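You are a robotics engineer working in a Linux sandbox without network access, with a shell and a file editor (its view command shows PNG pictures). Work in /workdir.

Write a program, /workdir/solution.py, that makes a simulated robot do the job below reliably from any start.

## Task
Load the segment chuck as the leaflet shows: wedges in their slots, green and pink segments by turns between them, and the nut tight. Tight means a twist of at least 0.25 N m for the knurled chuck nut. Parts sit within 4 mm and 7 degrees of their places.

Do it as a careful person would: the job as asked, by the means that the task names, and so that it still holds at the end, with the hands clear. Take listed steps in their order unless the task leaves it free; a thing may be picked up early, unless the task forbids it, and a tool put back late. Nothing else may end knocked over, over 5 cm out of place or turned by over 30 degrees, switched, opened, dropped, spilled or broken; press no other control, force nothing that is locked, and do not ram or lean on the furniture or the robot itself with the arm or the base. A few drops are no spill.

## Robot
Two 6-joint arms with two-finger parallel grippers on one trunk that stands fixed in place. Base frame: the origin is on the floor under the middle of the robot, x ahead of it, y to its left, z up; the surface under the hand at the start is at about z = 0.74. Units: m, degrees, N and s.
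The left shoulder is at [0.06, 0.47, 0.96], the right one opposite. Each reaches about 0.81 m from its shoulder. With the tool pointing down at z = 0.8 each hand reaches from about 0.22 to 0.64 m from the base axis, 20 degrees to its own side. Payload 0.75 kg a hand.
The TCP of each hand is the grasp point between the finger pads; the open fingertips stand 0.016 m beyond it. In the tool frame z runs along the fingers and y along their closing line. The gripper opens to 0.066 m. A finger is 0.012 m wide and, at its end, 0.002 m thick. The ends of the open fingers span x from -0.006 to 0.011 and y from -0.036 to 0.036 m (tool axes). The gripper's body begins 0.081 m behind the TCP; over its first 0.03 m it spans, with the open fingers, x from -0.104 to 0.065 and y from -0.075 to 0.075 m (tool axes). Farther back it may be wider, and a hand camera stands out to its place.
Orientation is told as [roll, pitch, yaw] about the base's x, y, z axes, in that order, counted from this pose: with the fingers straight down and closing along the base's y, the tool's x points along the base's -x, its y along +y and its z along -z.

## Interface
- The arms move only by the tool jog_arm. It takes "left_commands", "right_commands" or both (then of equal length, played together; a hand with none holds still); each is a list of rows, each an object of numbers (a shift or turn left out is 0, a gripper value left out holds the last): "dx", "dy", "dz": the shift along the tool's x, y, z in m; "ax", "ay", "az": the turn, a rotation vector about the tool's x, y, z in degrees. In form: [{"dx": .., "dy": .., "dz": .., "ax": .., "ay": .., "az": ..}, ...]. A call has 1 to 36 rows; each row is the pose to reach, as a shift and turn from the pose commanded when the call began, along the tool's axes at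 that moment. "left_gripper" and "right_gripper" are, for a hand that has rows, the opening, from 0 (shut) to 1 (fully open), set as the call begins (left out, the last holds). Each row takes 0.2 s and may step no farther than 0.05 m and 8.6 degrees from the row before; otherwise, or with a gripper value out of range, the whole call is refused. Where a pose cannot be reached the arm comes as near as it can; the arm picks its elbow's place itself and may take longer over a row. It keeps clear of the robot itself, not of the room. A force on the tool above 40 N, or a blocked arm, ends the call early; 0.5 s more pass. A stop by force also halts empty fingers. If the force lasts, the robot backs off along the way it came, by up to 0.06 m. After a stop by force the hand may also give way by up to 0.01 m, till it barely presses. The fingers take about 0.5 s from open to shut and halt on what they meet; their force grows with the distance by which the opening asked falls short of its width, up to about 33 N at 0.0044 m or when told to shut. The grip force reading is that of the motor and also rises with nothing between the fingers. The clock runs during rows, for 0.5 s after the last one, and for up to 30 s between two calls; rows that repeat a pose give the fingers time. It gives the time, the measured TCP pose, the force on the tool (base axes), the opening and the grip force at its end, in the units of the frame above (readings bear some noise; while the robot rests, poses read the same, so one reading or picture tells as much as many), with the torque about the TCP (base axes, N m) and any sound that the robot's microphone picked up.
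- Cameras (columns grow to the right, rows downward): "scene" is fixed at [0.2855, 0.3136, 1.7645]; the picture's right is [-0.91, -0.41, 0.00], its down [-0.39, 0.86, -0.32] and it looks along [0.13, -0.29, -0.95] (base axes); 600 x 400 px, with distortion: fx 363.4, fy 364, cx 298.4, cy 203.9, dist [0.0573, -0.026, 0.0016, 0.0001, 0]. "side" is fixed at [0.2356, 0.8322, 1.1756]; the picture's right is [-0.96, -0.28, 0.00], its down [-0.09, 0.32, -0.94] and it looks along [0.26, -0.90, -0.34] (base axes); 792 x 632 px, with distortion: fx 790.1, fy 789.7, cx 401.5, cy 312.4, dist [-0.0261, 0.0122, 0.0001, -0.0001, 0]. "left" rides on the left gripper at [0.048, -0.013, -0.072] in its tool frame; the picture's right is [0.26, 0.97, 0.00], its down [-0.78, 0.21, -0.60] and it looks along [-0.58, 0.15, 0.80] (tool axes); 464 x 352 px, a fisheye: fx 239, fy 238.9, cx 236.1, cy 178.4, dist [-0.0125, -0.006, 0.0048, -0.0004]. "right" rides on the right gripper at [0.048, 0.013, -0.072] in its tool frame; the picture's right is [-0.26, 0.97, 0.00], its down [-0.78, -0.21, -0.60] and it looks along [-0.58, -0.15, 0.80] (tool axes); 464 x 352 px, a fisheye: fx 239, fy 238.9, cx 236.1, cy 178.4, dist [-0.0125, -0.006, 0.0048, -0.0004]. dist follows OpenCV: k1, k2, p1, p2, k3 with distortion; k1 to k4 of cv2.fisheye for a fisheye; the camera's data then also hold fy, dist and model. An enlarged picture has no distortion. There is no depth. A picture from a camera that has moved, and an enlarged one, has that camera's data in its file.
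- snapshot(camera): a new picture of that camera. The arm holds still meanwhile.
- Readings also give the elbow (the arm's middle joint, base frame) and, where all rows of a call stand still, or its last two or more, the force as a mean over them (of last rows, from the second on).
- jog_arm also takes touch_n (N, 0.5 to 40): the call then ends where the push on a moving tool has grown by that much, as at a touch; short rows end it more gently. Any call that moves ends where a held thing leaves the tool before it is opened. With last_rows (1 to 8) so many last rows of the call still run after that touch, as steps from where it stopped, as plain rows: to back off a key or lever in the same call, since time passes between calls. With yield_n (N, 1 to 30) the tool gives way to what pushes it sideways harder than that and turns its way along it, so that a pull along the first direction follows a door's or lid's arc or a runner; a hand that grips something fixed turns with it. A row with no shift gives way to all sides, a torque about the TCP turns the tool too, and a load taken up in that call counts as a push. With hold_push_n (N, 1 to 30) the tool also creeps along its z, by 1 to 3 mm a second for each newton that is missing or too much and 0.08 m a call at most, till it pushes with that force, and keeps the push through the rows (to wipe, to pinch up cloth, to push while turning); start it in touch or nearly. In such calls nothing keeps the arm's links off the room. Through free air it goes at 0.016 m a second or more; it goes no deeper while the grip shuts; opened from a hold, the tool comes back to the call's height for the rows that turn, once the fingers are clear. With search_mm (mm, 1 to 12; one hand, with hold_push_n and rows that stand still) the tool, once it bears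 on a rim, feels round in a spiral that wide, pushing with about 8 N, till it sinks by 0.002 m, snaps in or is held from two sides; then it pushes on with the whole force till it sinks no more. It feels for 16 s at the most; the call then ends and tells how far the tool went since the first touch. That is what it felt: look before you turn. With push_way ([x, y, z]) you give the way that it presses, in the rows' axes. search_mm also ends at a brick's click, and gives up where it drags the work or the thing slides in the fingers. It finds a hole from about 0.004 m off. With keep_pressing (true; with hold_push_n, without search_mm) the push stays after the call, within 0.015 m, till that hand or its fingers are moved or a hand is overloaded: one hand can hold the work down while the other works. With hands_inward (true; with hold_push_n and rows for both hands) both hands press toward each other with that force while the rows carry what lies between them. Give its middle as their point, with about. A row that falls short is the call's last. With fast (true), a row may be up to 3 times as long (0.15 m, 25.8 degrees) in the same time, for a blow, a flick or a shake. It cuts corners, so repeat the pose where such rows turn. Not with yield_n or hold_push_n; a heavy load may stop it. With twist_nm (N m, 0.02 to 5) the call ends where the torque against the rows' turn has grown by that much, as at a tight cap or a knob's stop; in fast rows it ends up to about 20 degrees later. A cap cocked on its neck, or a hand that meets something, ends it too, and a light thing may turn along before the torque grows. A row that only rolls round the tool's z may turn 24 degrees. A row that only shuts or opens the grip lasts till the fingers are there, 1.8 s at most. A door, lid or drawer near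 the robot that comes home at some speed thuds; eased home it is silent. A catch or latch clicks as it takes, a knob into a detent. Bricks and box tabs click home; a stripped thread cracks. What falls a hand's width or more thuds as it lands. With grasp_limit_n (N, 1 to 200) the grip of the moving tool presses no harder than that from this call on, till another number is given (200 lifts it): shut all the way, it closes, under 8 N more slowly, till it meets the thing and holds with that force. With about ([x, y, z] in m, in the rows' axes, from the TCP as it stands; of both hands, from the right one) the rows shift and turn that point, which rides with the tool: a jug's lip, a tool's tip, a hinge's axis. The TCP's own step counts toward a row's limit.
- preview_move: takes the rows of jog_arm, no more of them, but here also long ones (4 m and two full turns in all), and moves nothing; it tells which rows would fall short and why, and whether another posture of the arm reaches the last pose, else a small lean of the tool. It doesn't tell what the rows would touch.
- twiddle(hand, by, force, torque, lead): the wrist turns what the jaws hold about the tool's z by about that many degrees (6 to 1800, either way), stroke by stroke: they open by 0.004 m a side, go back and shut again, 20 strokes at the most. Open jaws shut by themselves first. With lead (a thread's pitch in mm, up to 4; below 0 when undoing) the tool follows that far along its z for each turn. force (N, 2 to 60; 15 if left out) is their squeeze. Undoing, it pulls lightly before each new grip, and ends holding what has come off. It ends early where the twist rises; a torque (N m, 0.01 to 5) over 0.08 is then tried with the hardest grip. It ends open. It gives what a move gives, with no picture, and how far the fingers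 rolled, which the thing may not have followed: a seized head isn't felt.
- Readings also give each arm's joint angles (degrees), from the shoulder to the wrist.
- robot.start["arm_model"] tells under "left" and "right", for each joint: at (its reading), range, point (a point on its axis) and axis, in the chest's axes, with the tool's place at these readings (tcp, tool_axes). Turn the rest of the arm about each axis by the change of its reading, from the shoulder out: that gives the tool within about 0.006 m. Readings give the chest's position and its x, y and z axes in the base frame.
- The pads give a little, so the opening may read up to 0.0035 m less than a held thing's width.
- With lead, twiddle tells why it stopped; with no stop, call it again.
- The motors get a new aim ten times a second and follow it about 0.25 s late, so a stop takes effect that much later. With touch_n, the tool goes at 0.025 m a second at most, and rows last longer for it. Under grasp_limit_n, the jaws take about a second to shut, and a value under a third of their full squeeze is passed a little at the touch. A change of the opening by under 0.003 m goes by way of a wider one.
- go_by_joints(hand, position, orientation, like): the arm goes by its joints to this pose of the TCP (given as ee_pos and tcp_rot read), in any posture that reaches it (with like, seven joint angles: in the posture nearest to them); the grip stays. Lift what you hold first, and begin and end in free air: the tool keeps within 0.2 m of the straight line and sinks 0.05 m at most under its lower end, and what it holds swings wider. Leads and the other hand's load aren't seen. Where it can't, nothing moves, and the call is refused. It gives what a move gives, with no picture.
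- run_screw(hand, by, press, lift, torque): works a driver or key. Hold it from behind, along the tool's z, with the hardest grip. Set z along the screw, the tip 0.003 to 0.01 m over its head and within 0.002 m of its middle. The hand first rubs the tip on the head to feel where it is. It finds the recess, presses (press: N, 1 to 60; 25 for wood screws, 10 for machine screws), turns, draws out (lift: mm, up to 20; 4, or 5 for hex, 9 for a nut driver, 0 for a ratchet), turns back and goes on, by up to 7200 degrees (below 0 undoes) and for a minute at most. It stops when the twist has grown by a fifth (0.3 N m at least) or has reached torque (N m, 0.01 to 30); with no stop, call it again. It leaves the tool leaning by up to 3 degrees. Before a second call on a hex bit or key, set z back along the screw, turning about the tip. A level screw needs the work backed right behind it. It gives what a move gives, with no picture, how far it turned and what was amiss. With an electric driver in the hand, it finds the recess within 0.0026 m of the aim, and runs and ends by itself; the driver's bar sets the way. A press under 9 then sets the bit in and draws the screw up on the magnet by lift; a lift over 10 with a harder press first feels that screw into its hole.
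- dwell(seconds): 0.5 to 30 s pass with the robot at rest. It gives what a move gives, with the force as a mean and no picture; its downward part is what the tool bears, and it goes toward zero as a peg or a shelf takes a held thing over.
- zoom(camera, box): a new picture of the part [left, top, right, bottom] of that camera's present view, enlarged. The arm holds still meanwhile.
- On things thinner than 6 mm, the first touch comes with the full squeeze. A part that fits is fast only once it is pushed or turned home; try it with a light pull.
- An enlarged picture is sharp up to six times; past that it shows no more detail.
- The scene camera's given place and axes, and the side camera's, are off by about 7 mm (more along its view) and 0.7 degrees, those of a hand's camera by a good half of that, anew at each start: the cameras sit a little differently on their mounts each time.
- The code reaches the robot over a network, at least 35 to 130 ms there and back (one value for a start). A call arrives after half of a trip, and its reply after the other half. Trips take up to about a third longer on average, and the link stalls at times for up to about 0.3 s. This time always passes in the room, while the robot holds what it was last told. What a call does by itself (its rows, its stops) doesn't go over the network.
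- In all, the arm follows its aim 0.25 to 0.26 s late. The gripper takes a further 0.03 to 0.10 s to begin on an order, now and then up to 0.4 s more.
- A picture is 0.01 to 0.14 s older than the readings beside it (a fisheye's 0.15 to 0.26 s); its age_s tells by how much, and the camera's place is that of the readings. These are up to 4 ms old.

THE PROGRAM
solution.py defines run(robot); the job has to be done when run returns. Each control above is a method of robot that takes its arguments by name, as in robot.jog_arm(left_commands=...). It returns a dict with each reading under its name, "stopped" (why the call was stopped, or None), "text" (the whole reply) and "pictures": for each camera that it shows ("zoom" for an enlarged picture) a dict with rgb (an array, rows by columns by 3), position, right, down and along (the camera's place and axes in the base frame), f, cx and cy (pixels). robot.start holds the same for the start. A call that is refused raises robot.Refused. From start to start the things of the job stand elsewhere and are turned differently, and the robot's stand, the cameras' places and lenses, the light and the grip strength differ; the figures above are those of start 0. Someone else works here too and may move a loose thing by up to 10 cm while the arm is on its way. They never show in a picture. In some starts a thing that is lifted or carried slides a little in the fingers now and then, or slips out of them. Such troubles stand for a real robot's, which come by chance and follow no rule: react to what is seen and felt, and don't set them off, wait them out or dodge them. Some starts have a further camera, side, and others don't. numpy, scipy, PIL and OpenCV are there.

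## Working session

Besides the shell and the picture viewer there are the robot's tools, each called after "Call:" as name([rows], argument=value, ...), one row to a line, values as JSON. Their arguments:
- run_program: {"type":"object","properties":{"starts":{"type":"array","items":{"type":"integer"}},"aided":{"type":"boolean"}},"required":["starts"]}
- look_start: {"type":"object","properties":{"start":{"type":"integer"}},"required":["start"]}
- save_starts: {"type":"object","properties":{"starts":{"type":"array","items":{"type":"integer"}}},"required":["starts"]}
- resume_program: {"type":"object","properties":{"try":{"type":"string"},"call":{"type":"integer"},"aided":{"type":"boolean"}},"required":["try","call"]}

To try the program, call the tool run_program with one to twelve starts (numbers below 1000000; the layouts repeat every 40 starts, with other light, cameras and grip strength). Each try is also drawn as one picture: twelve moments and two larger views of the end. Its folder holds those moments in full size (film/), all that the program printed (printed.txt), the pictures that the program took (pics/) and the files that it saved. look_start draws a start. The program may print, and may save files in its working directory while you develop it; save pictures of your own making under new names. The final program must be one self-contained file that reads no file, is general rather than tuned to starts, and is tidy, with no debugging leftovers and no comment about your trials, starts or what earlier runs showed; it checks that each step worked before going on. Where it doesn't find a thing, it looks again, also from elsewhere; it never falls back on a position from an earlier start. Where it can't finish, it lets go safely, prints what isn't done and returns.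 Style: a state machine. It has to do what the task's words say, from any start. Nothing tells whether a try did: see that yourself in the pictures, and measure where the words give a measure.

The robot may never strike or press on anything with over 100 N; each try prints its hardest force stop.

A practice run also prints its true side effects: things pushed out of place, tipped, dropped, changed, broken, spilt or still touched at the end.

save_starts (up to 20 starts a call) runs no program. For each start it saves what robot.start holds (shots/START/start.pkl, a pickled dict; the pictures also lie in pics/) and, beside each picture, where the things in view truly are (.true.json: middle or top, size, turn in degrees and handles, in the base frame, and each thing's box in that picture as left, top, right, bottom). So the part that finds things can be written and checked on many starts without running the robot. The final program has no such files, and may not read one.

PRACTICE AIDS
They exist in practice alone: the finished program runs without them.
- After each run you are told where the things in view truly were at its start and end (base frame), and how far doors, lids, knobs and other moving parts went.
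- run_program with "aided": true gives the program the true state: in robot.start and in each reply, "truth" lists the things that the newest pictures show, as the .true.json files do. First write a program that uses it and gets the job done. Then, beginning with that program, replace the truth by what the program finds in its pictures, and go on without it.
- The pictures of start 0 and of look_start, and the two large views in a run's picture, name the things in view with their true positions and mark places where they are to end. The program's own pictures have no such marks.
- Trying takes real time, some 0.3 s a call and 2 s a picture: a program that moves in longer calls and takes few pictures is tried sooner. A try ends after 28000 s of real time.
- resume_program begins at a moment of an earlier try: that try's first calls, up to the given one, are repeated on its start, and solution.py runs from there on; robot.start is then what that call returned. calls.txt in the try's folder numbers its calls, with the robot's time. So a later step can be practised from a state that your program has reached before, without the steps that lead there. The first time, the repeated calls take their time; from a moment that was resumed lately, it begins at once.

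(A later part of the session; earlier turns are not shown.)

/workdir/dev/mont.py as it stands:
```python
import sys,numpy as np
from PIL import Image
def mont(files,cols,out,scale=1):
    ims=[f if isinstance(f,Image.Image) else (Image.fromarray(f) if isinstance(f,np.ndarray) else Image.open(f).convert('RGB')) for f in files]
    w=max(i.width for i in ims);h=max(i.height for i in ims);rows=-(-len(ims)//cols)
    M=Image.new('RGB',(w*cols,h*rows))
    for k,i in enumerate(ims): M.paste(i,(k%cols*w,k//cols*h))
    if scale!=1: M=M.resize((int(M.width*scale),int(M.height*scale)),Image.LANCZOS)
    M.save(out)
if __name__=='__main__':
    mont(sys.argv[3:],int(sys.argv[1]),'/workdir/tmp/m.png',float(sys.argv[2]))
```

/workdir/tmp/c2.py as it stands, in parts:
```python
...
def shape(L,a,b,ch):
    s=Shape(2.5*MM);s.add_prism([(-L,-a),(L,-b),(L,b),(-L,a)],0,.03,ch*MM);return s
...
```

```bash
cd /workdir && grep -n -E "^(==|Trouble|  !!|  found|  seated|  truth \[)" runs/031_start313/out.txt | cut -c1-260 | sed -n '/Trouble/,$p' | grep -v -E "turn_nut|tighten" | head -70
```

```text
124:Trouble: the wedge does not show as it should.
125:== recover t=189.5 c124 
127:== survey t=194.6 c128 
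129:  found 13 [] missing {} hints [] unsure False lost False chuck [0.357, -0.014] edge 0.172 2.1s
130:== search t=199.0 c138 
131:  seated ('slot', 4) [-0.  -0.1 -0.3  0.1 -0.3  0.1]
133:== plan t=199.0 c138 
134:== take t=199.0 c138 ('right', 'wedge', array([ 0.34, -0.36]), ('slot', 3), 'lean', 0, 'w', np.float64(0.022), 'cost', np.float64(3.4))
143:== seat t=216.6 c147 
157:  seated ('slot', 3) [ 0.4 -0.1  0.5  0.5  0.5  0. ]
159:== plan t=237.1 c161 
160:== take t=237.1 c161 ('right', 'wedge', array([ 0.53, -0.35]), ('slot', 2), 'lean', 24, 'w', np.float64(0.022), 'cost', np.float64(5.7))
168:== seat t=250.7 c169 
169:  !! call 170 stopped in row 11 (right hand): the held thing left the tool; the commanded pose is now the measured one []
170:Trouble: the right arm stopped in row 11 (right hand): the held thing left the tool; the commanded pose is now the measured one.
171:== recover t=253.7 c170 
173:== survey t=258.8 c174 
175:  found 12 [] missing {} hints [] unsure False lost False chuck [0.357, -0.014] edge 0.172 1.8s
176:== search t=266.7 c185 
177:  seated ('slot', 3) [ 0.4 -0.1  0.5  0.5  0.5  0. ]
179:== plan t=266.7 c185 
180:== take t=266.7 c185 ('right', 'wedge', array([ 0.53, -0.35]), ('slot', 1), 'lean', 24, 'w', np.float64(0.022), 'cost', np.float64(5.8))
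188:== seat t=287.8 c194 
204:  seated ('slot', 1) [ 0.6  0.5 -0.6 -0.2  0.2  0.2]
206:== plan t=307.8 c209 
207:== take t=307.8 c209 ('right', 'wedge', array([ 0.52, -0.19]), ('slot', 2), 'lean', 24, 'w', np.float64(0.022), 'cost', np.float64(5.6))
215:== seat t=320.4 c217 
251:  seated ('slot', 2) [ 0.2 -0.2 -0.5 -0.   0.1 -1.2]
253:== plan t=367.5 c252 
254:== take t=367.5 c252 ('right', 'wedge', array([ 0.42, -0.27]), ('slot', 0), 'lean', 16, 'w', np.float64(0.022), 'cost', np.float64(6.2))
262:== seat t=386.7 c261 
263:  !! call 262 stopped in row 8 (right hand): the held thing left the tool; the commanded pose is now the measured one []
264:Trouble: the right arm stopped in row 8 (right hand): the held thing left the tool; the commanded pose is now the measured one.
265:== recover t=388.8 c262 
267:== survey t=393.9 c266 
269:  found 10 [] missing {} hints [] unsure False lost False chuck [0.357, -0.014] edge 0.172 1.6s
270:== search t=403.2 c277 
271:  seated ('slot', 2) [ 0.2 -0.2 -0.5 -0.   0.1 -1.2]
273:== plan t=403.2 c277 
274:== take t=403.2 c277 ('right', 'wedge', array([ 0.43, -0.27]), ('slot', 0), 'lean', 16, 'w', np.float64(0.022), 'cost', np.float64(6.4))
282:== seat t=424.5 c286 
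296:  seated ('slot', 0) [ 0.6  0.8 -0.8 -0.2 -0.1  1.4]
298:== plan t=441.0 c299 
299:== take t=441.0 c299 ('left', 'green', array([0.57, 0.35]), ('pocket', 2), 'lean', 1, 'w', np.float64(0.026), 'cost', np.float64(1.6))
309:== seat t=465.3 c310 
325:  seated ('pocket', 2) [-1.3  0.2  1.9  0.1 -0.1 -0.2]
327:== plan t=486.5 c325 
328:== take t=486.5 c325 ('left', 'green', array([0.55, 0.18]), ('pocket', 0), 'lean', 15, 'w', np.float64(0.026), 'cost', np.float64(3.3))
338:== seat t=505.6 c336 
355:  seated ('pocket', 0) [ 1.6 -0.6  0.8  0.3 -0.7 -0.1]
357:== plan t=531.6 c353 
358:== take t=531.6 c353 ('left', 'green', array([0.45, 0.19]), ('pocket', 4), 'lean', 24, 'w', np.float64(0.026), 'cost', np.float64(4.8))
366:== seat t=542.7 c361 
391:  seated ('pocket', 4) [-1.3  0.4  0.6 -0.3  0.8 -0.1]
393:== plan t=580.9 c386 
394:== take t=580.9 c386 ('left', 'pink', array([0.42, 0.37]), ('pocket', 1), 'lean', 8, 'w', np.float64(0.026), 'cost', np.float64(1.5))
404:== seat t=597.0 c396 
409:  !! call 401 stopped in row 8 (left hand): the held thing left the tool; the commanded pose is now the measured one []
410:Trouble: the left arm stopped in row 8 (left hand): the held thing left the tool; the commanded pose is now the measured one.
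411:== recover t=609.4 c401 
413:== survey t=614.5 c405 
415:  found 5 [] missing {'pink': 1} hints [[0.36, 0.05]] unsure True lost False chuck [0.357, -0.014] edge 0.172 1.4s
416:== search t=623.7 c416 
421:  found 1 [('pink', [0.372, 0.05, 0.799], 79, True)] missing {} hints [] unsure True lost False chuck [0.357, -0.014] edge 0.172 1.9s
422:  truth [('pink', [0.395, 0.064, 0.798], 79)]
423:== search t=636.7 c420 
429:  found 0 [] missing {} hints [] unsure True lost False chuck [0.357, -0.014] edge 0.172 0.1s
430:  truth [('pink', [0.395, 0.064, 0.798], 79)]
431:== search t=652.2 c425 
432:  seated ('pocket', 4) [-1.6 -0.   0.6 -0.2  0.5 -0.2]
```

```bash
cd /workdir && ls runs/031_start313/film | tail -5; grep -n -E "^(==|Trouble|  found|  seated|  truth)" runs/031_start313/out.txt | cut -c1-330 | sed -n '/^431:/,$p' | grep -v -E "turn_nut|tighten|== plan" | head -24; ls runs/031_start313/find_* ; python3 dev/mont.py 1 1 $(ls runs/031_start313/find_* | tail -1)
```

```text
07_592s.png
08_734s.png
09_861s.png
10_1068s.png
11_1169s.png
431:== search t=652.2 c425 
432:  seated ('pocket', 4) [-1.6 -0.   0.6 -0.2  0.5 -0.2]
433:  truth in chuck we(r64 a-60 z16 t0) gr(r78 a91 z16 t0) we(r64 a60 z16 t0) we(r64 a-121 z16 t0) gr(r78 a-151 z16 t0) we(r64 a120 z16 t0) we(r65 a180 z16 t0) gr(r76 a-30 z16 t0) we(r65 a-0 z16 t0) pi(r65 a-87 z34 t79)
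435:== take t=652.2 c425 ('left', 'pink', array([0.36, 0.01]), None, 'lean', 45, 'w', np.float64(0.064), 'cost', np.float64(29.1))
444:== set_down t=675.8 c435 
453:  seated ('pocket', 4) [-1.8  0.2  0.6 -0.2  0.3 -0.1]
454:  truth in chuck we(r64 a-60 z16 t0) gr(r78 a91 z16 t0) we(r64 a60 z16 t0) we(r64 a-121 z16 t0) gr(r78 a-151 z16 t0) we(r64 a120 z16 t0) we(r65 a180 z16 t0) gr(r76 a-30 z16 t0) we(r65 a-0 z16 t0)
456:== take t=697.0 c445 ('left', 'pink', array([0.45, 0.42]), ('pocket', 1), 'lean', 8, 'w', np.float64(0.026), 'cost', np.float64(1.5))
464:== seat t=711.4 c453 
482:  seated ('pocket', 1) [-1.2 -0.4  1.5  0.4  0.4  0.3]
483:  truth in chuck we(r64 a-60 z16 t0) gr(r78 a91 z16 t0) we(r64 a60 z16 t0) we(r64 a-121 z16 t0) gr(r78 a-151 z16 t0) we(r64 a120 z16 t0) we(r65 a180 z16 t0) gr(r76 a-30 z16 t0) we(r65 a-0 z16 t0) pi(r77 a-91 z16 t180)
485:== take t=734.1 c470 ('left', 'pink', array([0.34, 0.19]), ('pocket', 3), 'lean', 8, 'w', np.float64(0.026), 'cost', np.float64(1.8))
493:== seat t=747.2 c478 
510:  seated ('pocket', 3) [-0.3  0.3  1.5 -0.3 -0.6  0.5]
511:  truth in chuck we(r64 a-60 z16 t0) gr(r78 a91 z16 t0) we(r64 a62 z16 t0) pi(r77 a31 z16 t0) we(r64 a-121 z16 t0) gr(r78 a-151 z16 t0) we(r64 a120 z16 t0) we(r65 a180 z16 t0) gr(r76 a-30 z16 t0) we(r65 a-0 z16 t0) pi(r77 a-91 z16 t180)
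513:== take t=767.9 c494 ('left', 'pink', array([0.46, 0.29]), ('pocket', 5), 'lean', 25, 'w', np.float64(0.064), 'cost', np.float64(16.6))
522:== seat t=782.8 c503 
538:  seated ('pocket', 5) [-0.5  0.4  1.1  0.  -0.6 -0.2]
539:  truth in chuck we(r64 a-60 z16 t0) gr(r78 a91 z16 t0) we(r64 a62 z16 t0) pi(r77 a31 z16 t0) we(r64 a-121 z16 t0) gr(r78 a-151 z16 t0) we(r64 a120 z16 t0) pi(r77 a150 z16 t0) we(r65 a180 z16 t0) gr(r76 a-30 z16 t0) we(r65 a-0 z16 t0) pi(r77 a-91 z16 t180)
541:== survey t=805.0 c518 
543:  found 3 [] missing {} hints [] unsure False lost False chuck [0.357, -0.014] edge 0.172 0.2s
544:== search t=811.1 c528 
545:  seated ('pocket', 5) [-0.5  0.4  1.1  0.  -0.6 -0.2]
546:  truth in chuck we(r64 a-60 z16 t0) gr(r78 a91 z16 t0) we(r64 a62 z16 t0) pi(r77 a31 z16 t0) we(r64 a-121 z16 t0) gr(r78 a-151 z16 t0) we(r64 a120 z16 t0) pi(r77 a150 z16 t0) we(r65 a180 z16 t0) gr(r76 a-30 z16 t0) we(r65 a-0 z16 t0) pi(r77 a-91 z16 t180)
runs/031_start313/find_011.jpg
runs/031_start313/find_066.jpg
runs/031_start313/find_138.jpg
runs/031_start313/find_185.jpg
runs/031_start313/find_277.jpg
runs/031_start313/find_416.jpg
runs/031_start313/find_420.jpg
runs/031_start313/find_420.pkl
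runs/031_start313/find_425.jpg
runs/031_start313/find_425.pkl
runs/031_start313/find_528.jpg
runs/031_start313/find_586.jpg
runs/031_start313/find_590.jpg
runs/031_start313/find_590.pkl
runs/031_start313/find_748.jpg
```

```bash
cd /workdir && python3 - <<'E'
import cv2,numpy as np,pickle,glob
a=cv2.imread('runs/031_start313/find_748.jpg');print(a.shape)
L=sorted(glob.glob('runs/031_start313/looks/*.pkl'))
ims=[]
for f in L:
    d,r=pickle.load(open(f,'rb'))
    if 752<r.get('t',0)<800 and d['load']: ims.append(list(r['pictures'].values())[0]['rgb'][...,::-1])
p=pickle.load(open('runs/031_start313/top_528.pkl','rb'))[0]['rgb'][...,::-1] if glob.glob('runs/031_start313/top_528.pkl') else None
print(len(ims),None if p is None else p.shape)
h,w=p.shape[:2]
c=cv2.resize(p[int(h*.55):int(h*.92),int(w*.38):int(w*.66)],(600,528))
cv2.imwrite('tmp/m.png',np.hstack([c,cv2.resize((255*(ims[-3]/255.)**.7).astype(np.uint8),None,fx=1.5,fy=1.5)]))
E
```

```text
(880, 1360, 3)
0 (880, 1360, 3)Traceback (most recent call last):
  File "<stdin>", line 12, in <module>
IndexError: list index out of range
```

View /workdir/tmp/m.png

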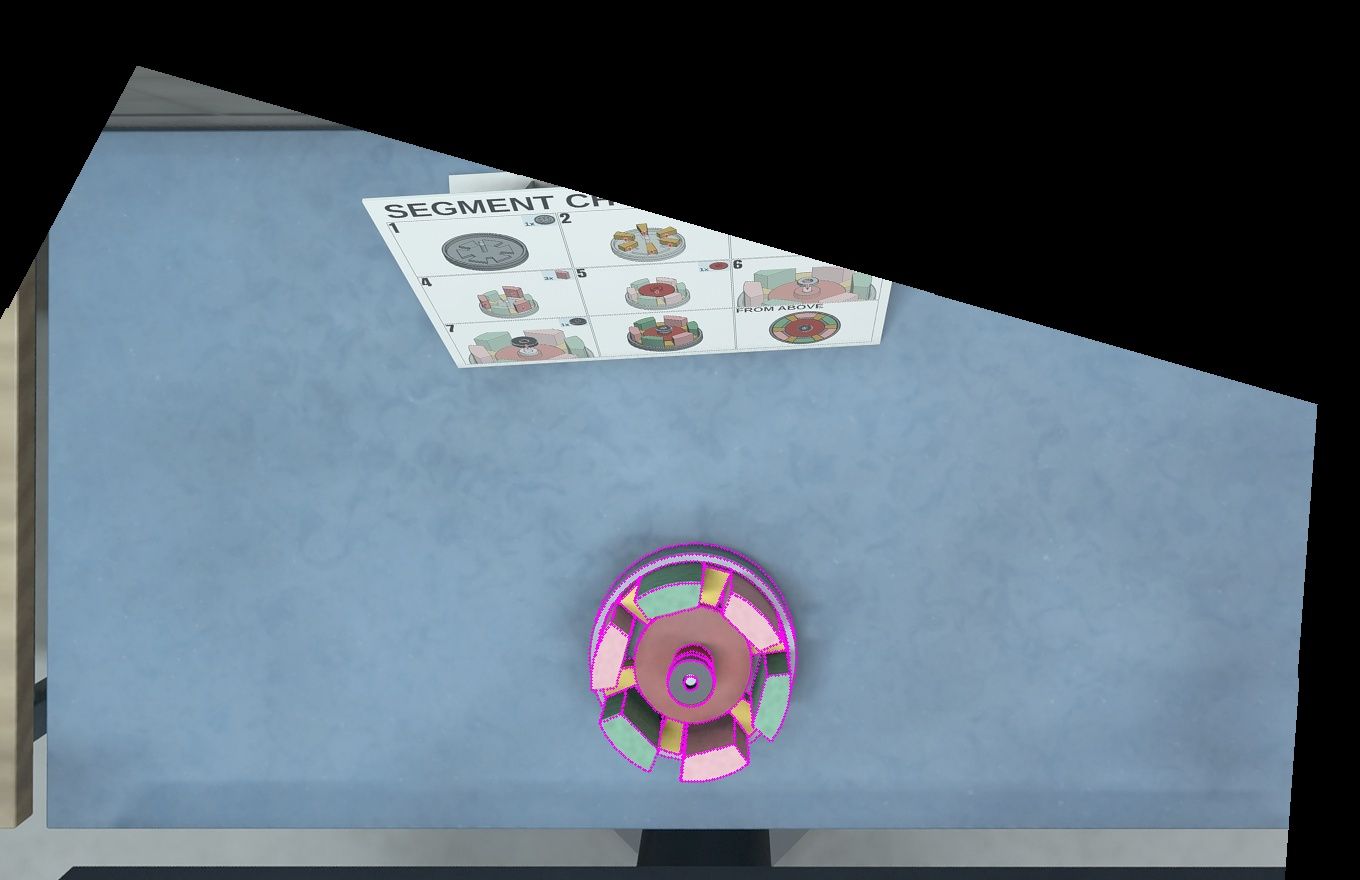

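```bash
cd /workdir && for d in runs/0{20,21,22,23,24,25,26,31}_*; do [ -f $d/out.txt ] && python3 - $d <<'E'
import sys,pickle,re
d=sys.argv[1]
try: L=pickle.load(open(d+'/log.pkl','rb'))
except Exception: sys.exit()
seen={}
for n,k,r in L:
    T=r.get('truth');T=T['things'] if isinstance(T,dict) else T
    for t in T or []:
        if t.get('tilt',0)>40: seen.setdefault(t['name'].split()[0],[]).append(t['tilt'])
end=[l for l in open(d+'/out.txt') if l.startswith('END')]
if seen: print(d[5:],{k:(v[0],v[-1]) for k,v in seen.items()},end[0].strip()[:60] if end else '')
E
done; ls -d runs/0{20,21,22,23,24,25,26,31}_* | wc -l; sed -n 1,368p src/h_plan.py
```

```text
020_start218 {'brass': (90, 90)} 
021_start203 {'coarse': (90, 90)} 
022_start218 {'brass': (90, 90)} END g-ppg- [1.6 1. ] BAD pink:212mm/127 pink:386mm/94 plate:
023_start244 {'fine': (90, 90)} 
023_start245 {'brass': (90, 90)} 
023_start247 {'brass': (42, 42)} 
024_start218 {'brass': (90, 90)} 
025_start218 {'brass': (90, 90)} END --p--- [1.6 1. ] BAD green:243mm/113 pink:213mm/127 wedg
026_start245 {'fine': (43, 43)} END gpgpgp [1.7 1. ] ok
026_start255 {'fine': (60, 60)} END pgpgpg [2.2 1. ] ok
026_start265 {'coarse': (42, 42)} END gpgpgp [1.6 1. ] ok
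026_start271 {'brass': (42, 42)} END pgpgpg [1.4 1. ] ok
026_start273 {'brass': (41, 41)} END pgpgpg [2.1 1. ] ok
026_start277 {'brass': (90, 180)} END gpgpgp [1.7 1. ] BAD wedge:1mm/180
026_start278 {'brass': (44, 44)} END pgpgpg [2. 1.] ok
031_start313 {'fine': (79, 180)} END pgpgpg [1.7 1. ] BAD pink:1mm/180
031_start315 {'fine': (43, 43)} END gpgpgp [1.9 1. ] ok
031_start317 {'coarse': (42, 47)} END pgpgpg [1.7 1. ] ok
031_start318 {'coarse': (41, 41)} END pgpgpg [2.2 1. ] ok
031_start322 {'coarse': (43, 43)} END pgpgpg [2.1 1. ] ok
031_start323 {'brass': (41, 41)} END gpgpgp [1.4 2. ] ok
41
# ---------------------------------------------------------------- planning

PAD = np.array([0.003, 0.0, 0.013])     # the point of the tool that goes to a grip's contact point
SEGMENT_GRIPS = [(X, 0.026, [(0, 0, 66, 0), (0, 0, 56, 0.6), (0, 9, 66, 1), (0, -9, 66, 1), (0, 0, 42, 2)]),
                 (Y, 0.064, [(6, 0, 66, 9), (2, 0, 45, 9)])]
AROUND = [heading(np.array(angle * DEG)) for angle in range(0, 180, 15)]

# For each kind: closing axis, width along it, and contact points (mm) with what each costs.
GRIPS = {
    "wedge": [(Y, 0.022, [(3, 0, 18.5, 0), (3, 0, 22, 0.4), (-6, 0, 21, 1.5), (12, 0, 21, 1.5), (3, 0, 12, 0.3)]),
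              (X, 0.051, [(0, 0, 14, 2), (0, 0, 20, 2.2), (0, 3.5, 15, 4), (0, -3.5, 15, 4)]),
              (UP, 0.030, [(5, 0, 15, 0), (16, 0, 15, 1.5), (-10, 0, 15, 1.5)])],
    "green": SEGMENT_GRIPS,
    "pink": SEGMENT_GRIPS,
    "plate": [(axis, 0.038, [(0, 0, 14, 0), (0, 0, 17, 0.3)]) for axis in AROUND],
    "collar": [(axis, 0.030, [(0, 0, 4.8, 0), (0, 0, 6.3, 0.5), (0, 0, 7.5, 1)]) for axis in AROUND],
    "nut": [(axis, 0.0424, [(0, 0, 9, 0)]) for axis in AROUND],
    "chuck": [(axis, 0.008, [(*axis[:2] * radius, 26, 0) for radius in (96, -96)]) for axis in AROUND],
}
SKEWS = [(yaw, tilt) for yaw in (-24, -12, 0, 12, 24) for tilt in (-20, -10, 0, 10, 20) if yaw or tilt]
MOST_LEAN = 56 * DEG
RELAY_COST, LYING_COST = 9.0, 100.0
PUSH = 0.05                             # how far the fingers go to push a part into the open
UPRIGHT_REACH = 0.545                   # within this of its shoulder a hand can stand upright over the nut
MOST_LEVER = 0.44                       # a pull that passes farther from the shoulder bends the arm too much
NEAREST = 0.345                         # a hand that pulls the chuck nearer would meet the robot's stand

Grasps = namedtuple("Grasps", "tools widths costs contacts")
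Pick = namedtuple("Pick", "cost arm part tool width place")


@lru_cache(None)
def all_grasps(kind):
    """Tool poses in the part's frame."""
    found = []
    pad = PAD * (0, 0, 1) if kind == "nut" else PAD
    for axis, width, contacts in GRIPS[kind]:
        for (*contact, cost), angle, flip in itertools.product(contacts, np.arange(0, 360, 8) * DEG, (1, -1)):
            z = rot(axis * angle) @ (X if axis is UP else -UP)
            R = np.c_[np.cross(axis * flip, z), axis * flip, z]
            found.append((pose(np.array(contact) * MM - R @ pad, R), width, cost, np.array(contact) * MM))
    return Grasps(*map(np.array, zip(*found)))


def subset(grasps, keep):
    return Grasps(*(column[keep] for column in grasps))


def grasps_from_above(kind, T):
    """The grasps of a part at this pose that come from above and close about level."""
    grasps = all_grasps(kind)
    heights = T[2, :3] @ grasps.tools[:, :3, :3]
    return subset(grasps, (heights[:, 2] < -np.cos(MOST_LEAN)) & (abs(heights[:, 1]) < 0.6))


def skewed(grasps, T):
    """Grasps a little askew to the part's faces; they reach farther but only serve to fetch it nearer."""
    grasps = subset(grasps, (grasps.costs < 0.5) & (grasps.widths < 0.031))
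    found = []
    for (tool, width, cost, contact), (yaw, tilt) in itertools.product(zip(*grasps), SKEWS):
        R = rot(T[2, :3] * yaw * DEG) @ rot(np.cross(T[2, :3], tool[:3, 1]) * tilt * DEG)
        found.append((pose(contact - R @ contact, R) @ tool, width + 0.012, 4 + (abs(yaw) + abs(tilt)) / 4, contact))
    return [Grasps(*map(np.array, zip(*found)))] if found else []


def squared(kind, hold):
    """A hold after the fingers have turned the part's faces square to them."""
    if kind in ROUND:
        return hold
    closing = hold[:3, 1]
    axis = max((X, -X, Y, -Y, UP, -UP), key=lambda axis: axis @ closing)
    R = Rotation.align_vectors([axis], [closing])[0].as_matrix()
    return pose(apply(hold, PAD) - R @ hold[:3, :3] @ PAD, R @ hold[:3, :3])


def effort(arm, tools):
    """The cost of these tool poses for the arm, obstacles aside."""
    lean = np.arccos(np.clip(-tools[..., 2, 2], -1, 1))
    return arm.strain(tools) + np.where(lean < MOST_LEAN + 8 * DEG, (lean / (28 * DEG)) ** 2, np.inf)


def opening(width):
    return np.minimum(width + 0.018, OPEN)


def with_crowding(costs, tools, gaps, obstacles, own=None):
    """The costs, raised where the hand would come close to something."""
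    costs = costs.astype(float)
    gaps = np.broadcast_to(gaps, costs.shape)
    for gap in np.unique(gaps):
        test = np.isfinite(costs) & (gaps == gap)
        if test.any():
            points = hand_points(gap)
            free, height = clearance(tools[test], points, obstacles, 0.02)
            fits = (free > 1.5 * MM) & (height > 1.2 * MM)
            if own is not None:
                fits &= clearance(tools[test], points, [own], 0.002)[0] > 0.5 * MM
            costs[test] += np.where(fits, 3 * np.exp(-abs(free) / (4 * MM)), np.inf)
    return costs


def taking_costs(bench, arm, part, grasps):
    tools = part.T @ grasps.tools
    return with_crowding(grasps.costs + effort(arm, tools) + bench.shyness(tools), tools, opening(grasps.widths),
                         bench.obstacles(part), part)


def place_poses(bench, place):
    """The poses that a part may have at the place."""
    T = bench.place_pose(place)
    turns = np.arange(0, 360, 15) * DEG if place[0] in ROUND else [0]
    return np.array([T @ pose(R=rot(UP * turn)) for turn in turns])


def seating_costs(bench, arm, place, holds, widths):
    """For each hold (tool pose in the part's frame), the least cost of seating, and the part's pose for it."""
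    poses = place_poses(bench, place)
    tools = poses[:, None] @ holds
    rise = PLACES[place].hover - PLACES[place].pose[2, 3]
    costs = effort(arm, tools) + arm.strain(shifted(tools, UP * rise))
    if place[0] == "nut":
        costs += np.where(tools[..., 2, 2] < -np.cos(4 * DEG), 1 + arm.solve(tools)[0][..., 5] / np.pi, np.inf) * 3
    best = costs.argmin(0), np.arange(len(holds))
    obstacles = [body for body in bench.obstacles() if place[0] not in ROUND or body.kind in ("green", "pink")]
    return with_crowding(costs[best], tools[best], widths + 0.008, obstacles), poses[best[0]]


class Staging:
    """Poses for a part on free stretches of the table, and what it costs to bring it on from each.

    As a last resort it is laid down where there is room to stand it up.
    """

    def __init__(self, bench, arms, part):
        self.bench, self.part = bench, part
        spots = grid((0.21, 0.42, 0), 0.03) + (0.45, 0, TABLE_Z)
        room = bench.room(spots + UP * 0.01, part) - norm(part.shape.corners[:, :2]).max()
        spots, room = spots[room > 0.022], room[room > 0.022]
        far = np.min([norm((spots - arm.chain.shoulder)[:, :2]) for arm in arms], 0)
        awkward = (np.maximum(abs(far - 0.4) - 0.06, 0) / 0.05) ** 2
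        yaws = [0] if part.kind in ROUND else np.arange(0, 360, 20) * DEG
        self.poses = np.array([flat_pose(x, y, yaw) for x, y, _ in spots for yaw in yaws])
        self.cramp = np.repeat(3 * np.exp(-room / 0.025), len(yaws))
        self.dead_ends = np.repeat(awkward if bench.lane else 40 + 100 * norm(spots - bench.chuck.T[:3, 3]), len(yaws))
        self.onward = []
        grasps = grasps_from_above(part.kind, pose())
        alone = part.at(flat_pose(0, 0))
        taking = with_crowding(grasps.costs, alone.T @ grasps.tools, opening(grasps.widths), [], alone)
        for arm in [] if bench.lane else arms:
            costs = taking + np.min([seating_costs(bench, arm, place, grasps.tools, grasps.widths)[0]
                                     for place in bench.free_places(part.kind)], 0)
            best = np.argsort(costs)[:80]
            tools = self.poses[:, None] @ grasps.tools[best]
            self.onward.append((tools, opening(grasps.widths[best]), effort(arm, tools) + costs[best]))
        self.values = np.min([self.dead_ends] + [costs.min(1) for _, _, costs in self.onward], 0)
        self.unchecked = set(range(len(self.poses)))
        lies = [pose(UP * height - R @ part.shape.middle, R) for R, height in resting(part.kind) if R[2, 2] < 0.9]
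        for i in np.argsort(awkward - 60 * np.minimum(room, 0.12))[:6] if lies else []:
            self.poses = np.r_[self.poses, shifted(np.array(lies), spots[i])]
            self.values = np.r_[self.values, np.full(len(lies), LYING_COST + awkward[i])]
            self.cramp = np.r_[self.cramp, np.full(len(lies), 10 * np.exp(-room[i] / 0.05))]

    def value(self, i):
        """The cost of going on from one pose, now with a view to what stands round it."""
        if i in self.unchecked:
            self.unchecked.remove(i)
            self.values[i] = self.dead_ends[i]
            for tools, gaps, costs in self.onward:
                best = np.argsort(costs[i])[:16]
                crowded = with_crowding(costs[i, best], tools[i, best], gaps[best], self.bench.obstacles(self.part))
                self.values[i] = min(self.values[i], crowded.min())
        return self.values[i]

    def best(self, arm, hold, width, limit=np.inf):
        """The least cost, under a limit, of setting the part down in this hold and going on, and the pose for it."""
        tools = self.poses @ hold
        distances = norm((self.poses - self.part.T)[:, :2, 3])
        costs = self.cramp + effort(arm, tools) + self.bench.shyness(tools) + 3 * distances
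        found = np.inf, None
        for i in np.argsort(costs + self.values)[:200]:
            if costs[i] + self.values[i] < min(limit, found[0]):
                cost = with_crowding(costs[[i]], tools[[i]], width + 0.012, self.bench.obstacles(self.part))[0]
                if np.isfinite(cost) and cost + self.value(i) < found[0]:
                    found = cost + self.value(i), self.poses[i]
        return found


def cheapest(picks):
    return min((pick for pick in picks if pick and np.isfinite(pick.cost)), key=lambda pick: pick.cost, default=None)


def direct_picks(bench, arms, parts, places):
    """The cheapest pick for each pair of a part and a place."""
    picks = {}
    upright = grasps_from_above(parts[0].kind, pose())
    for arm in arms:
        seating = [seating_costs(bench, arm, place, upright.tools, upright.widths)[0] for place in places]
        useful = np.isfinite(seating).any(0)
        if not useful.any():
            continue
        grasps = subset(upright, useful)
        for i, part in enumerate(parts):
            level = abs(grasps.tools[:, :3, 1] @ part.T[2, :3]) < 0.3
            taking = np.where(level, taking_costs(bench, arm, part, grasps), np.inf)
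            for j, place in enumerate(places):
                costs = taking + seating[j][useful]
                best = costs.argmin()
                if costs[best] < (picks[i, j].cost if (i, j) in picks else np.inf):
                    picks[i, j] = Pick(costs[best], arm, part, grasps.tools[best], grasps.widths[best], place)
    return picks


def relay_pick(bench, arms, part):
    """The cheapest pick that brings the part to a better spot on the table."""
    staging = Staging(bench, arms, part)
    square = grasps_from_above(part.kind, part.T)
    best = Pick(np.inf, *[None] * 5)
    for grasps in [square] + skewed(square, part.T):
        sideways = grasps.tools[:, 2, 2] > -np.cos(MOST_LEAN + 8 * DEG)
        for arm in arms if best.cost > 30 else []:
            taking = taking_costs(bench, arm, part, grasps) + RELAY_COST
            for i in np.argsort(taking + LYING_COST * sideways)[:24]:
                if taking[i] + LYING_COST * sideways[i] < best.cost:
                    hold, width = grasps.tools[i], grasps.widths[i]
                    onward = staging.best(arm, squared(part.kind, hold), width, best.cost - taking[i])[0]
                    best = cheapest([best, Pick(taking[i] + onward, arm, part, hold, width, None)]) or best
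    return cheapest([best])


def stray_pick(bench, arms, part):
    """The same for a part that has fallen; one that is alike at both ends may be stood on either."""
    poses = [part.T]
    if part.kind not in ("plate", "nut"):
        poses.append(part.T @ pose(UP * HEIGHT[part.kind], rot(X * np.pi)))
    found = []
    for T in poses:
        part.T = T
        found.append((relay_pick(bench, arms, part), T))
    pick, part.T = min(found, key=lambda option: option[0].cost if option[0] else np.inf)
    return pick


def clearing_pick(bench, arms, kind):
    """A pick that makes room round a part that cannot be got at."""
    for part in (part for part in bench.loose if part.kind == kind):
        bench.lane = [Body("chuck", flat_pose(*part.middle[:2]))]
        near = [other for other in bench.loose if other is not part and norm(other.middle - part.middle) < 0.13]
        pick = cheapest(relay_pick(bench, arms, other) for other in near)
        if pick:
            return pick
    return None


def push_pick(bench, arms, part):
    """The pose beside a part on the table, which no grasp fits, from which the fingers push it into the open."""
    outline = apply(part.T, part.shape.edges[:, :3])
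    if outline[:, 2].min() > TABLE_Z + 0.008:
        return None
    axes = np.array([rot(UP * yaw * DEG) @ rot(Y * lean * DEG) * (-1, 1, -1)
                     for yaw in range(0, 360, 30) for lean in (0, -25, 25, -50, 50)])
    hands = (hand_points(opening(0)) - PAD) @ axes.transpose(0, 2, 1)
    heights = TABLE_Z + 0.006 - hands[..., 2].min(1)
    low = hands[..., 2] + heights[:, None] < outline[:, 2].max()
    picks = []
    for way in heading(np.arange(0, 360, 15) * DEG):
        rooms = [bench.room(outline + way * PUSH * share, part).min() for share in np.linspace(0, 1, 5)]
        if min(rooms) < min(rooms[0] - 2 * MM, 5 * MM):
            continue
        back = ((part.middle - outline) @ way).max() + np.where(low, hands @ way, 0).max(1) + 0.005
        pads = part.middle * (1, 1, 0) - np.outer(back, way) + np.outer(heights, UP)
        tools = np.array([pose(pad - R @ PAD, R) for pad, R in zip(pads, axes)])
        for arm in arms:
            far = norm((part.middle + way * PUSH - arm.chain.shoulder)[:2])
            costs = 12 * np.exp(-rooms[-1] / 0.03) + 40 * abs(far - 0.4) + effort(arm, tools) + bench.shyness(tools)
            for later in (tools, shifted(tools, way * PUSH / 2), shifted(tools, way * PUSH)):
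                costs = with_crowding(costs + arm.strain(later), later, opening(0), bench.obstacles(part))
            picks.append(Pick(costs.min(), arm, part, inverse(part.T) @ tools[costs.argmin()], 0.0, None))
    return cheapest(picks)


def plan_pick(bench, arms, kind):
    """The next pick: parts are matched to places so that few need to be set down on the way."""
    parts = [part for part in bench.loose if part.kind == kind and bench.stands_free(part)]
    if not parts:
        return None
    places = bench.free_places(kind)
    picks = direct_picks(bench, arms, parts, places)
    costs = np.full((len(parts), len(places)), 2 * RELAY_COST)
    for pair, pick in picks.items():
        costs[pair] = min(pick.cost, costs[pair])
    choices = [slice(0, 6, 2), slice(1, 6, 2)] if kind == "green" and len(places) == 6 else [slice(None)]
    matches = [list(zip(rows, np.arange(len(places))[choice][columns]))
               for choice in choices for rows, columns in [linear_sum_assignment(costs[:, choice])]]
    pair = min(min(matches, key=lambda match: sum(costs[p] for p in match)), key=lambda p: costs[p])
    options = [picks.get(pair)]
    if costs[pair] >= 1.5 * RELAY_COST:
        options += list(picks.values()) + [relay_pick(bench, arms, part) for part in parts]
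    return cheapest(options)


def drag_pick(bench, arms, spot, in_way):
    """The grasp of the rim, on its leading side, that serves both where the chuck stands and where it is to go."""
    chuck = bench.chuck
    way = spot - chuck.T[:3, 3]
    grasps = grasps_from_above("chuck", chuck.T)
    ahead = unit(grasps.contacts * (1, 1, 0)) @ (unit(way) @ chuck.T[:3, :3])
    grasps, ahead = subset(grasps, ahead > 0.9), ahead[ahead > 0.9]
    tools = chuck.T @ grasps.tools
    obstacles = [body for body in bench.obstacles(chuck) if body not in in_way]
    picks = []
    for arm in arms:
        lever = abs(np.cross(chuck.T[:3, 3] - arm.chain.shoulder, unit(way))[2])
        costs = 40 * (1 - ahead) + bench.shyness(tools) + ((lever / 0.25) ** 2 if lever < MOST_LEVER else np.inf)
        costs = with_crowding(costs + effort(arm, tools), tools, opening(0.008), obstacles, chuck)
        for later in (shifted(tools, way / 2), shifted(tools, way)):
            costs = with_crowding(costs + arm.strain(later), later, opening(0.008), obstacles)
        picks.append(Pick(costs.min(), arm, chuck, grasps.tools[costs.argmin()], 0.008, None))
    return cheapest(picks)


def plan_drag(bench, arms):
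    """Where to slide the empty chuck so that both arms reach into it, the pick for it, and the parts in the way."""
    here = bench.chuck.T[:3, 3]
    spots = here + grid((0.32, 0.24, 0), 0.01)
    spots = spots[spots[:, 0] > min(max(bench.edge + CHUCK_RADIUS - 0.022, NEAREST), here[0] - MM)]
    far = np.array([norm((spots - arm.chain.shoulder)[:, :2]) for arm in arms])
    costs = (np.maximum(far - 0.53, 0) ** 2).sum(0) / 0.05 ** 2 + 3 * norm(spots - here)
    costs += (np.maximum(bench.edge + CHUCK_RADIUS - spots[:, 0], 0) / 0.018) ** 2
    for nut in (part for part in bench.loose if part.kind == "nut"):
        nearer = np.argmin([norm(nut.middle - arm.chain.shoulder) for arm in arms])
        costs += (np.maximum(far[nearer] - UPRIGHT_REACH, 0) / 0.015) ** 2
    lanes = here + (spots - here) * np.linspace(0.08, 1, 12)[:, None, None]
    gaps = np.array([norm(lanes[..., None, :2] - apply(part.T, part.shape.corners)[::2, :2]).min(-1)
                     for part in bench.loose]) - CHUCK_RADIUS
    blocked = gaps.min(1) < 0.014
    costs += np.where(blocked, 2.5, 3 * np.exp(-abs(gaps[:, -1]) / 0.012)).sum(0)
    costs += np.where(bench.leaflet.distance(spots + UP * 0.005) > CHUCK_RADIUS + 0.02, 0, np.inf)
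    ways, lengths = unit(spots - here), norm(spots - here)
    while np.isfinite(costs.min()) and lengths[costs.argmin()] > 0.025:
        best = costs.argmin()
        in_way = [part for part, stands in zip(bench.loose, blocked[:, best]) if stands]
        pick = drag_pick(bench, arms, spots[best], in_way)
        if pick:
            return spots[best], pick, in_way
        costs[(ways @ ways[best] > np.cos(3 * DEG)) & (lengths > lengths[best] - 0.02)] = np.inf
    return None, None, []


def route(arm, bench, goal):
    """Poses that lead up and across to over the goal. An empty hand passes over all things, a part goes low."""
    start = arm.tool
    points = hand_points(arm.gap)
    if arm.load:
        points = np.r_[points, apply(arm.load.T, arm.load.shape.edges[::3, :3])]
    lowest = TABLE_Z + (0.02 if arm.load else 0.118)
    floors = [T[2, 3] + max(0, lowest - apply(T, points)[:, 2].min()) for T in (start, goal)]
    found = []
    for rise in np.arange(0, 0.2, 0.015):
        ends = [shifted(T, UP * (max(floor, min(floors) + rise) - T[2, 3])) for T, floor in zip((start, goal), floors)]
        across = np.array([arm.true_pose(q) for q in arm.line(*ends, 0.02)])
        free, low = clearance(across, points, bench.obstacles(), 0.02)
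        found.append((min(free.min(), low.min()), ends))
        if found[-1][0] > 0.014:
            break
    above, over = max(found, key=lambda option: option[0])[1]
    return [above, over] if above[2, 3] > start[2, 3] + MM else [over]
```

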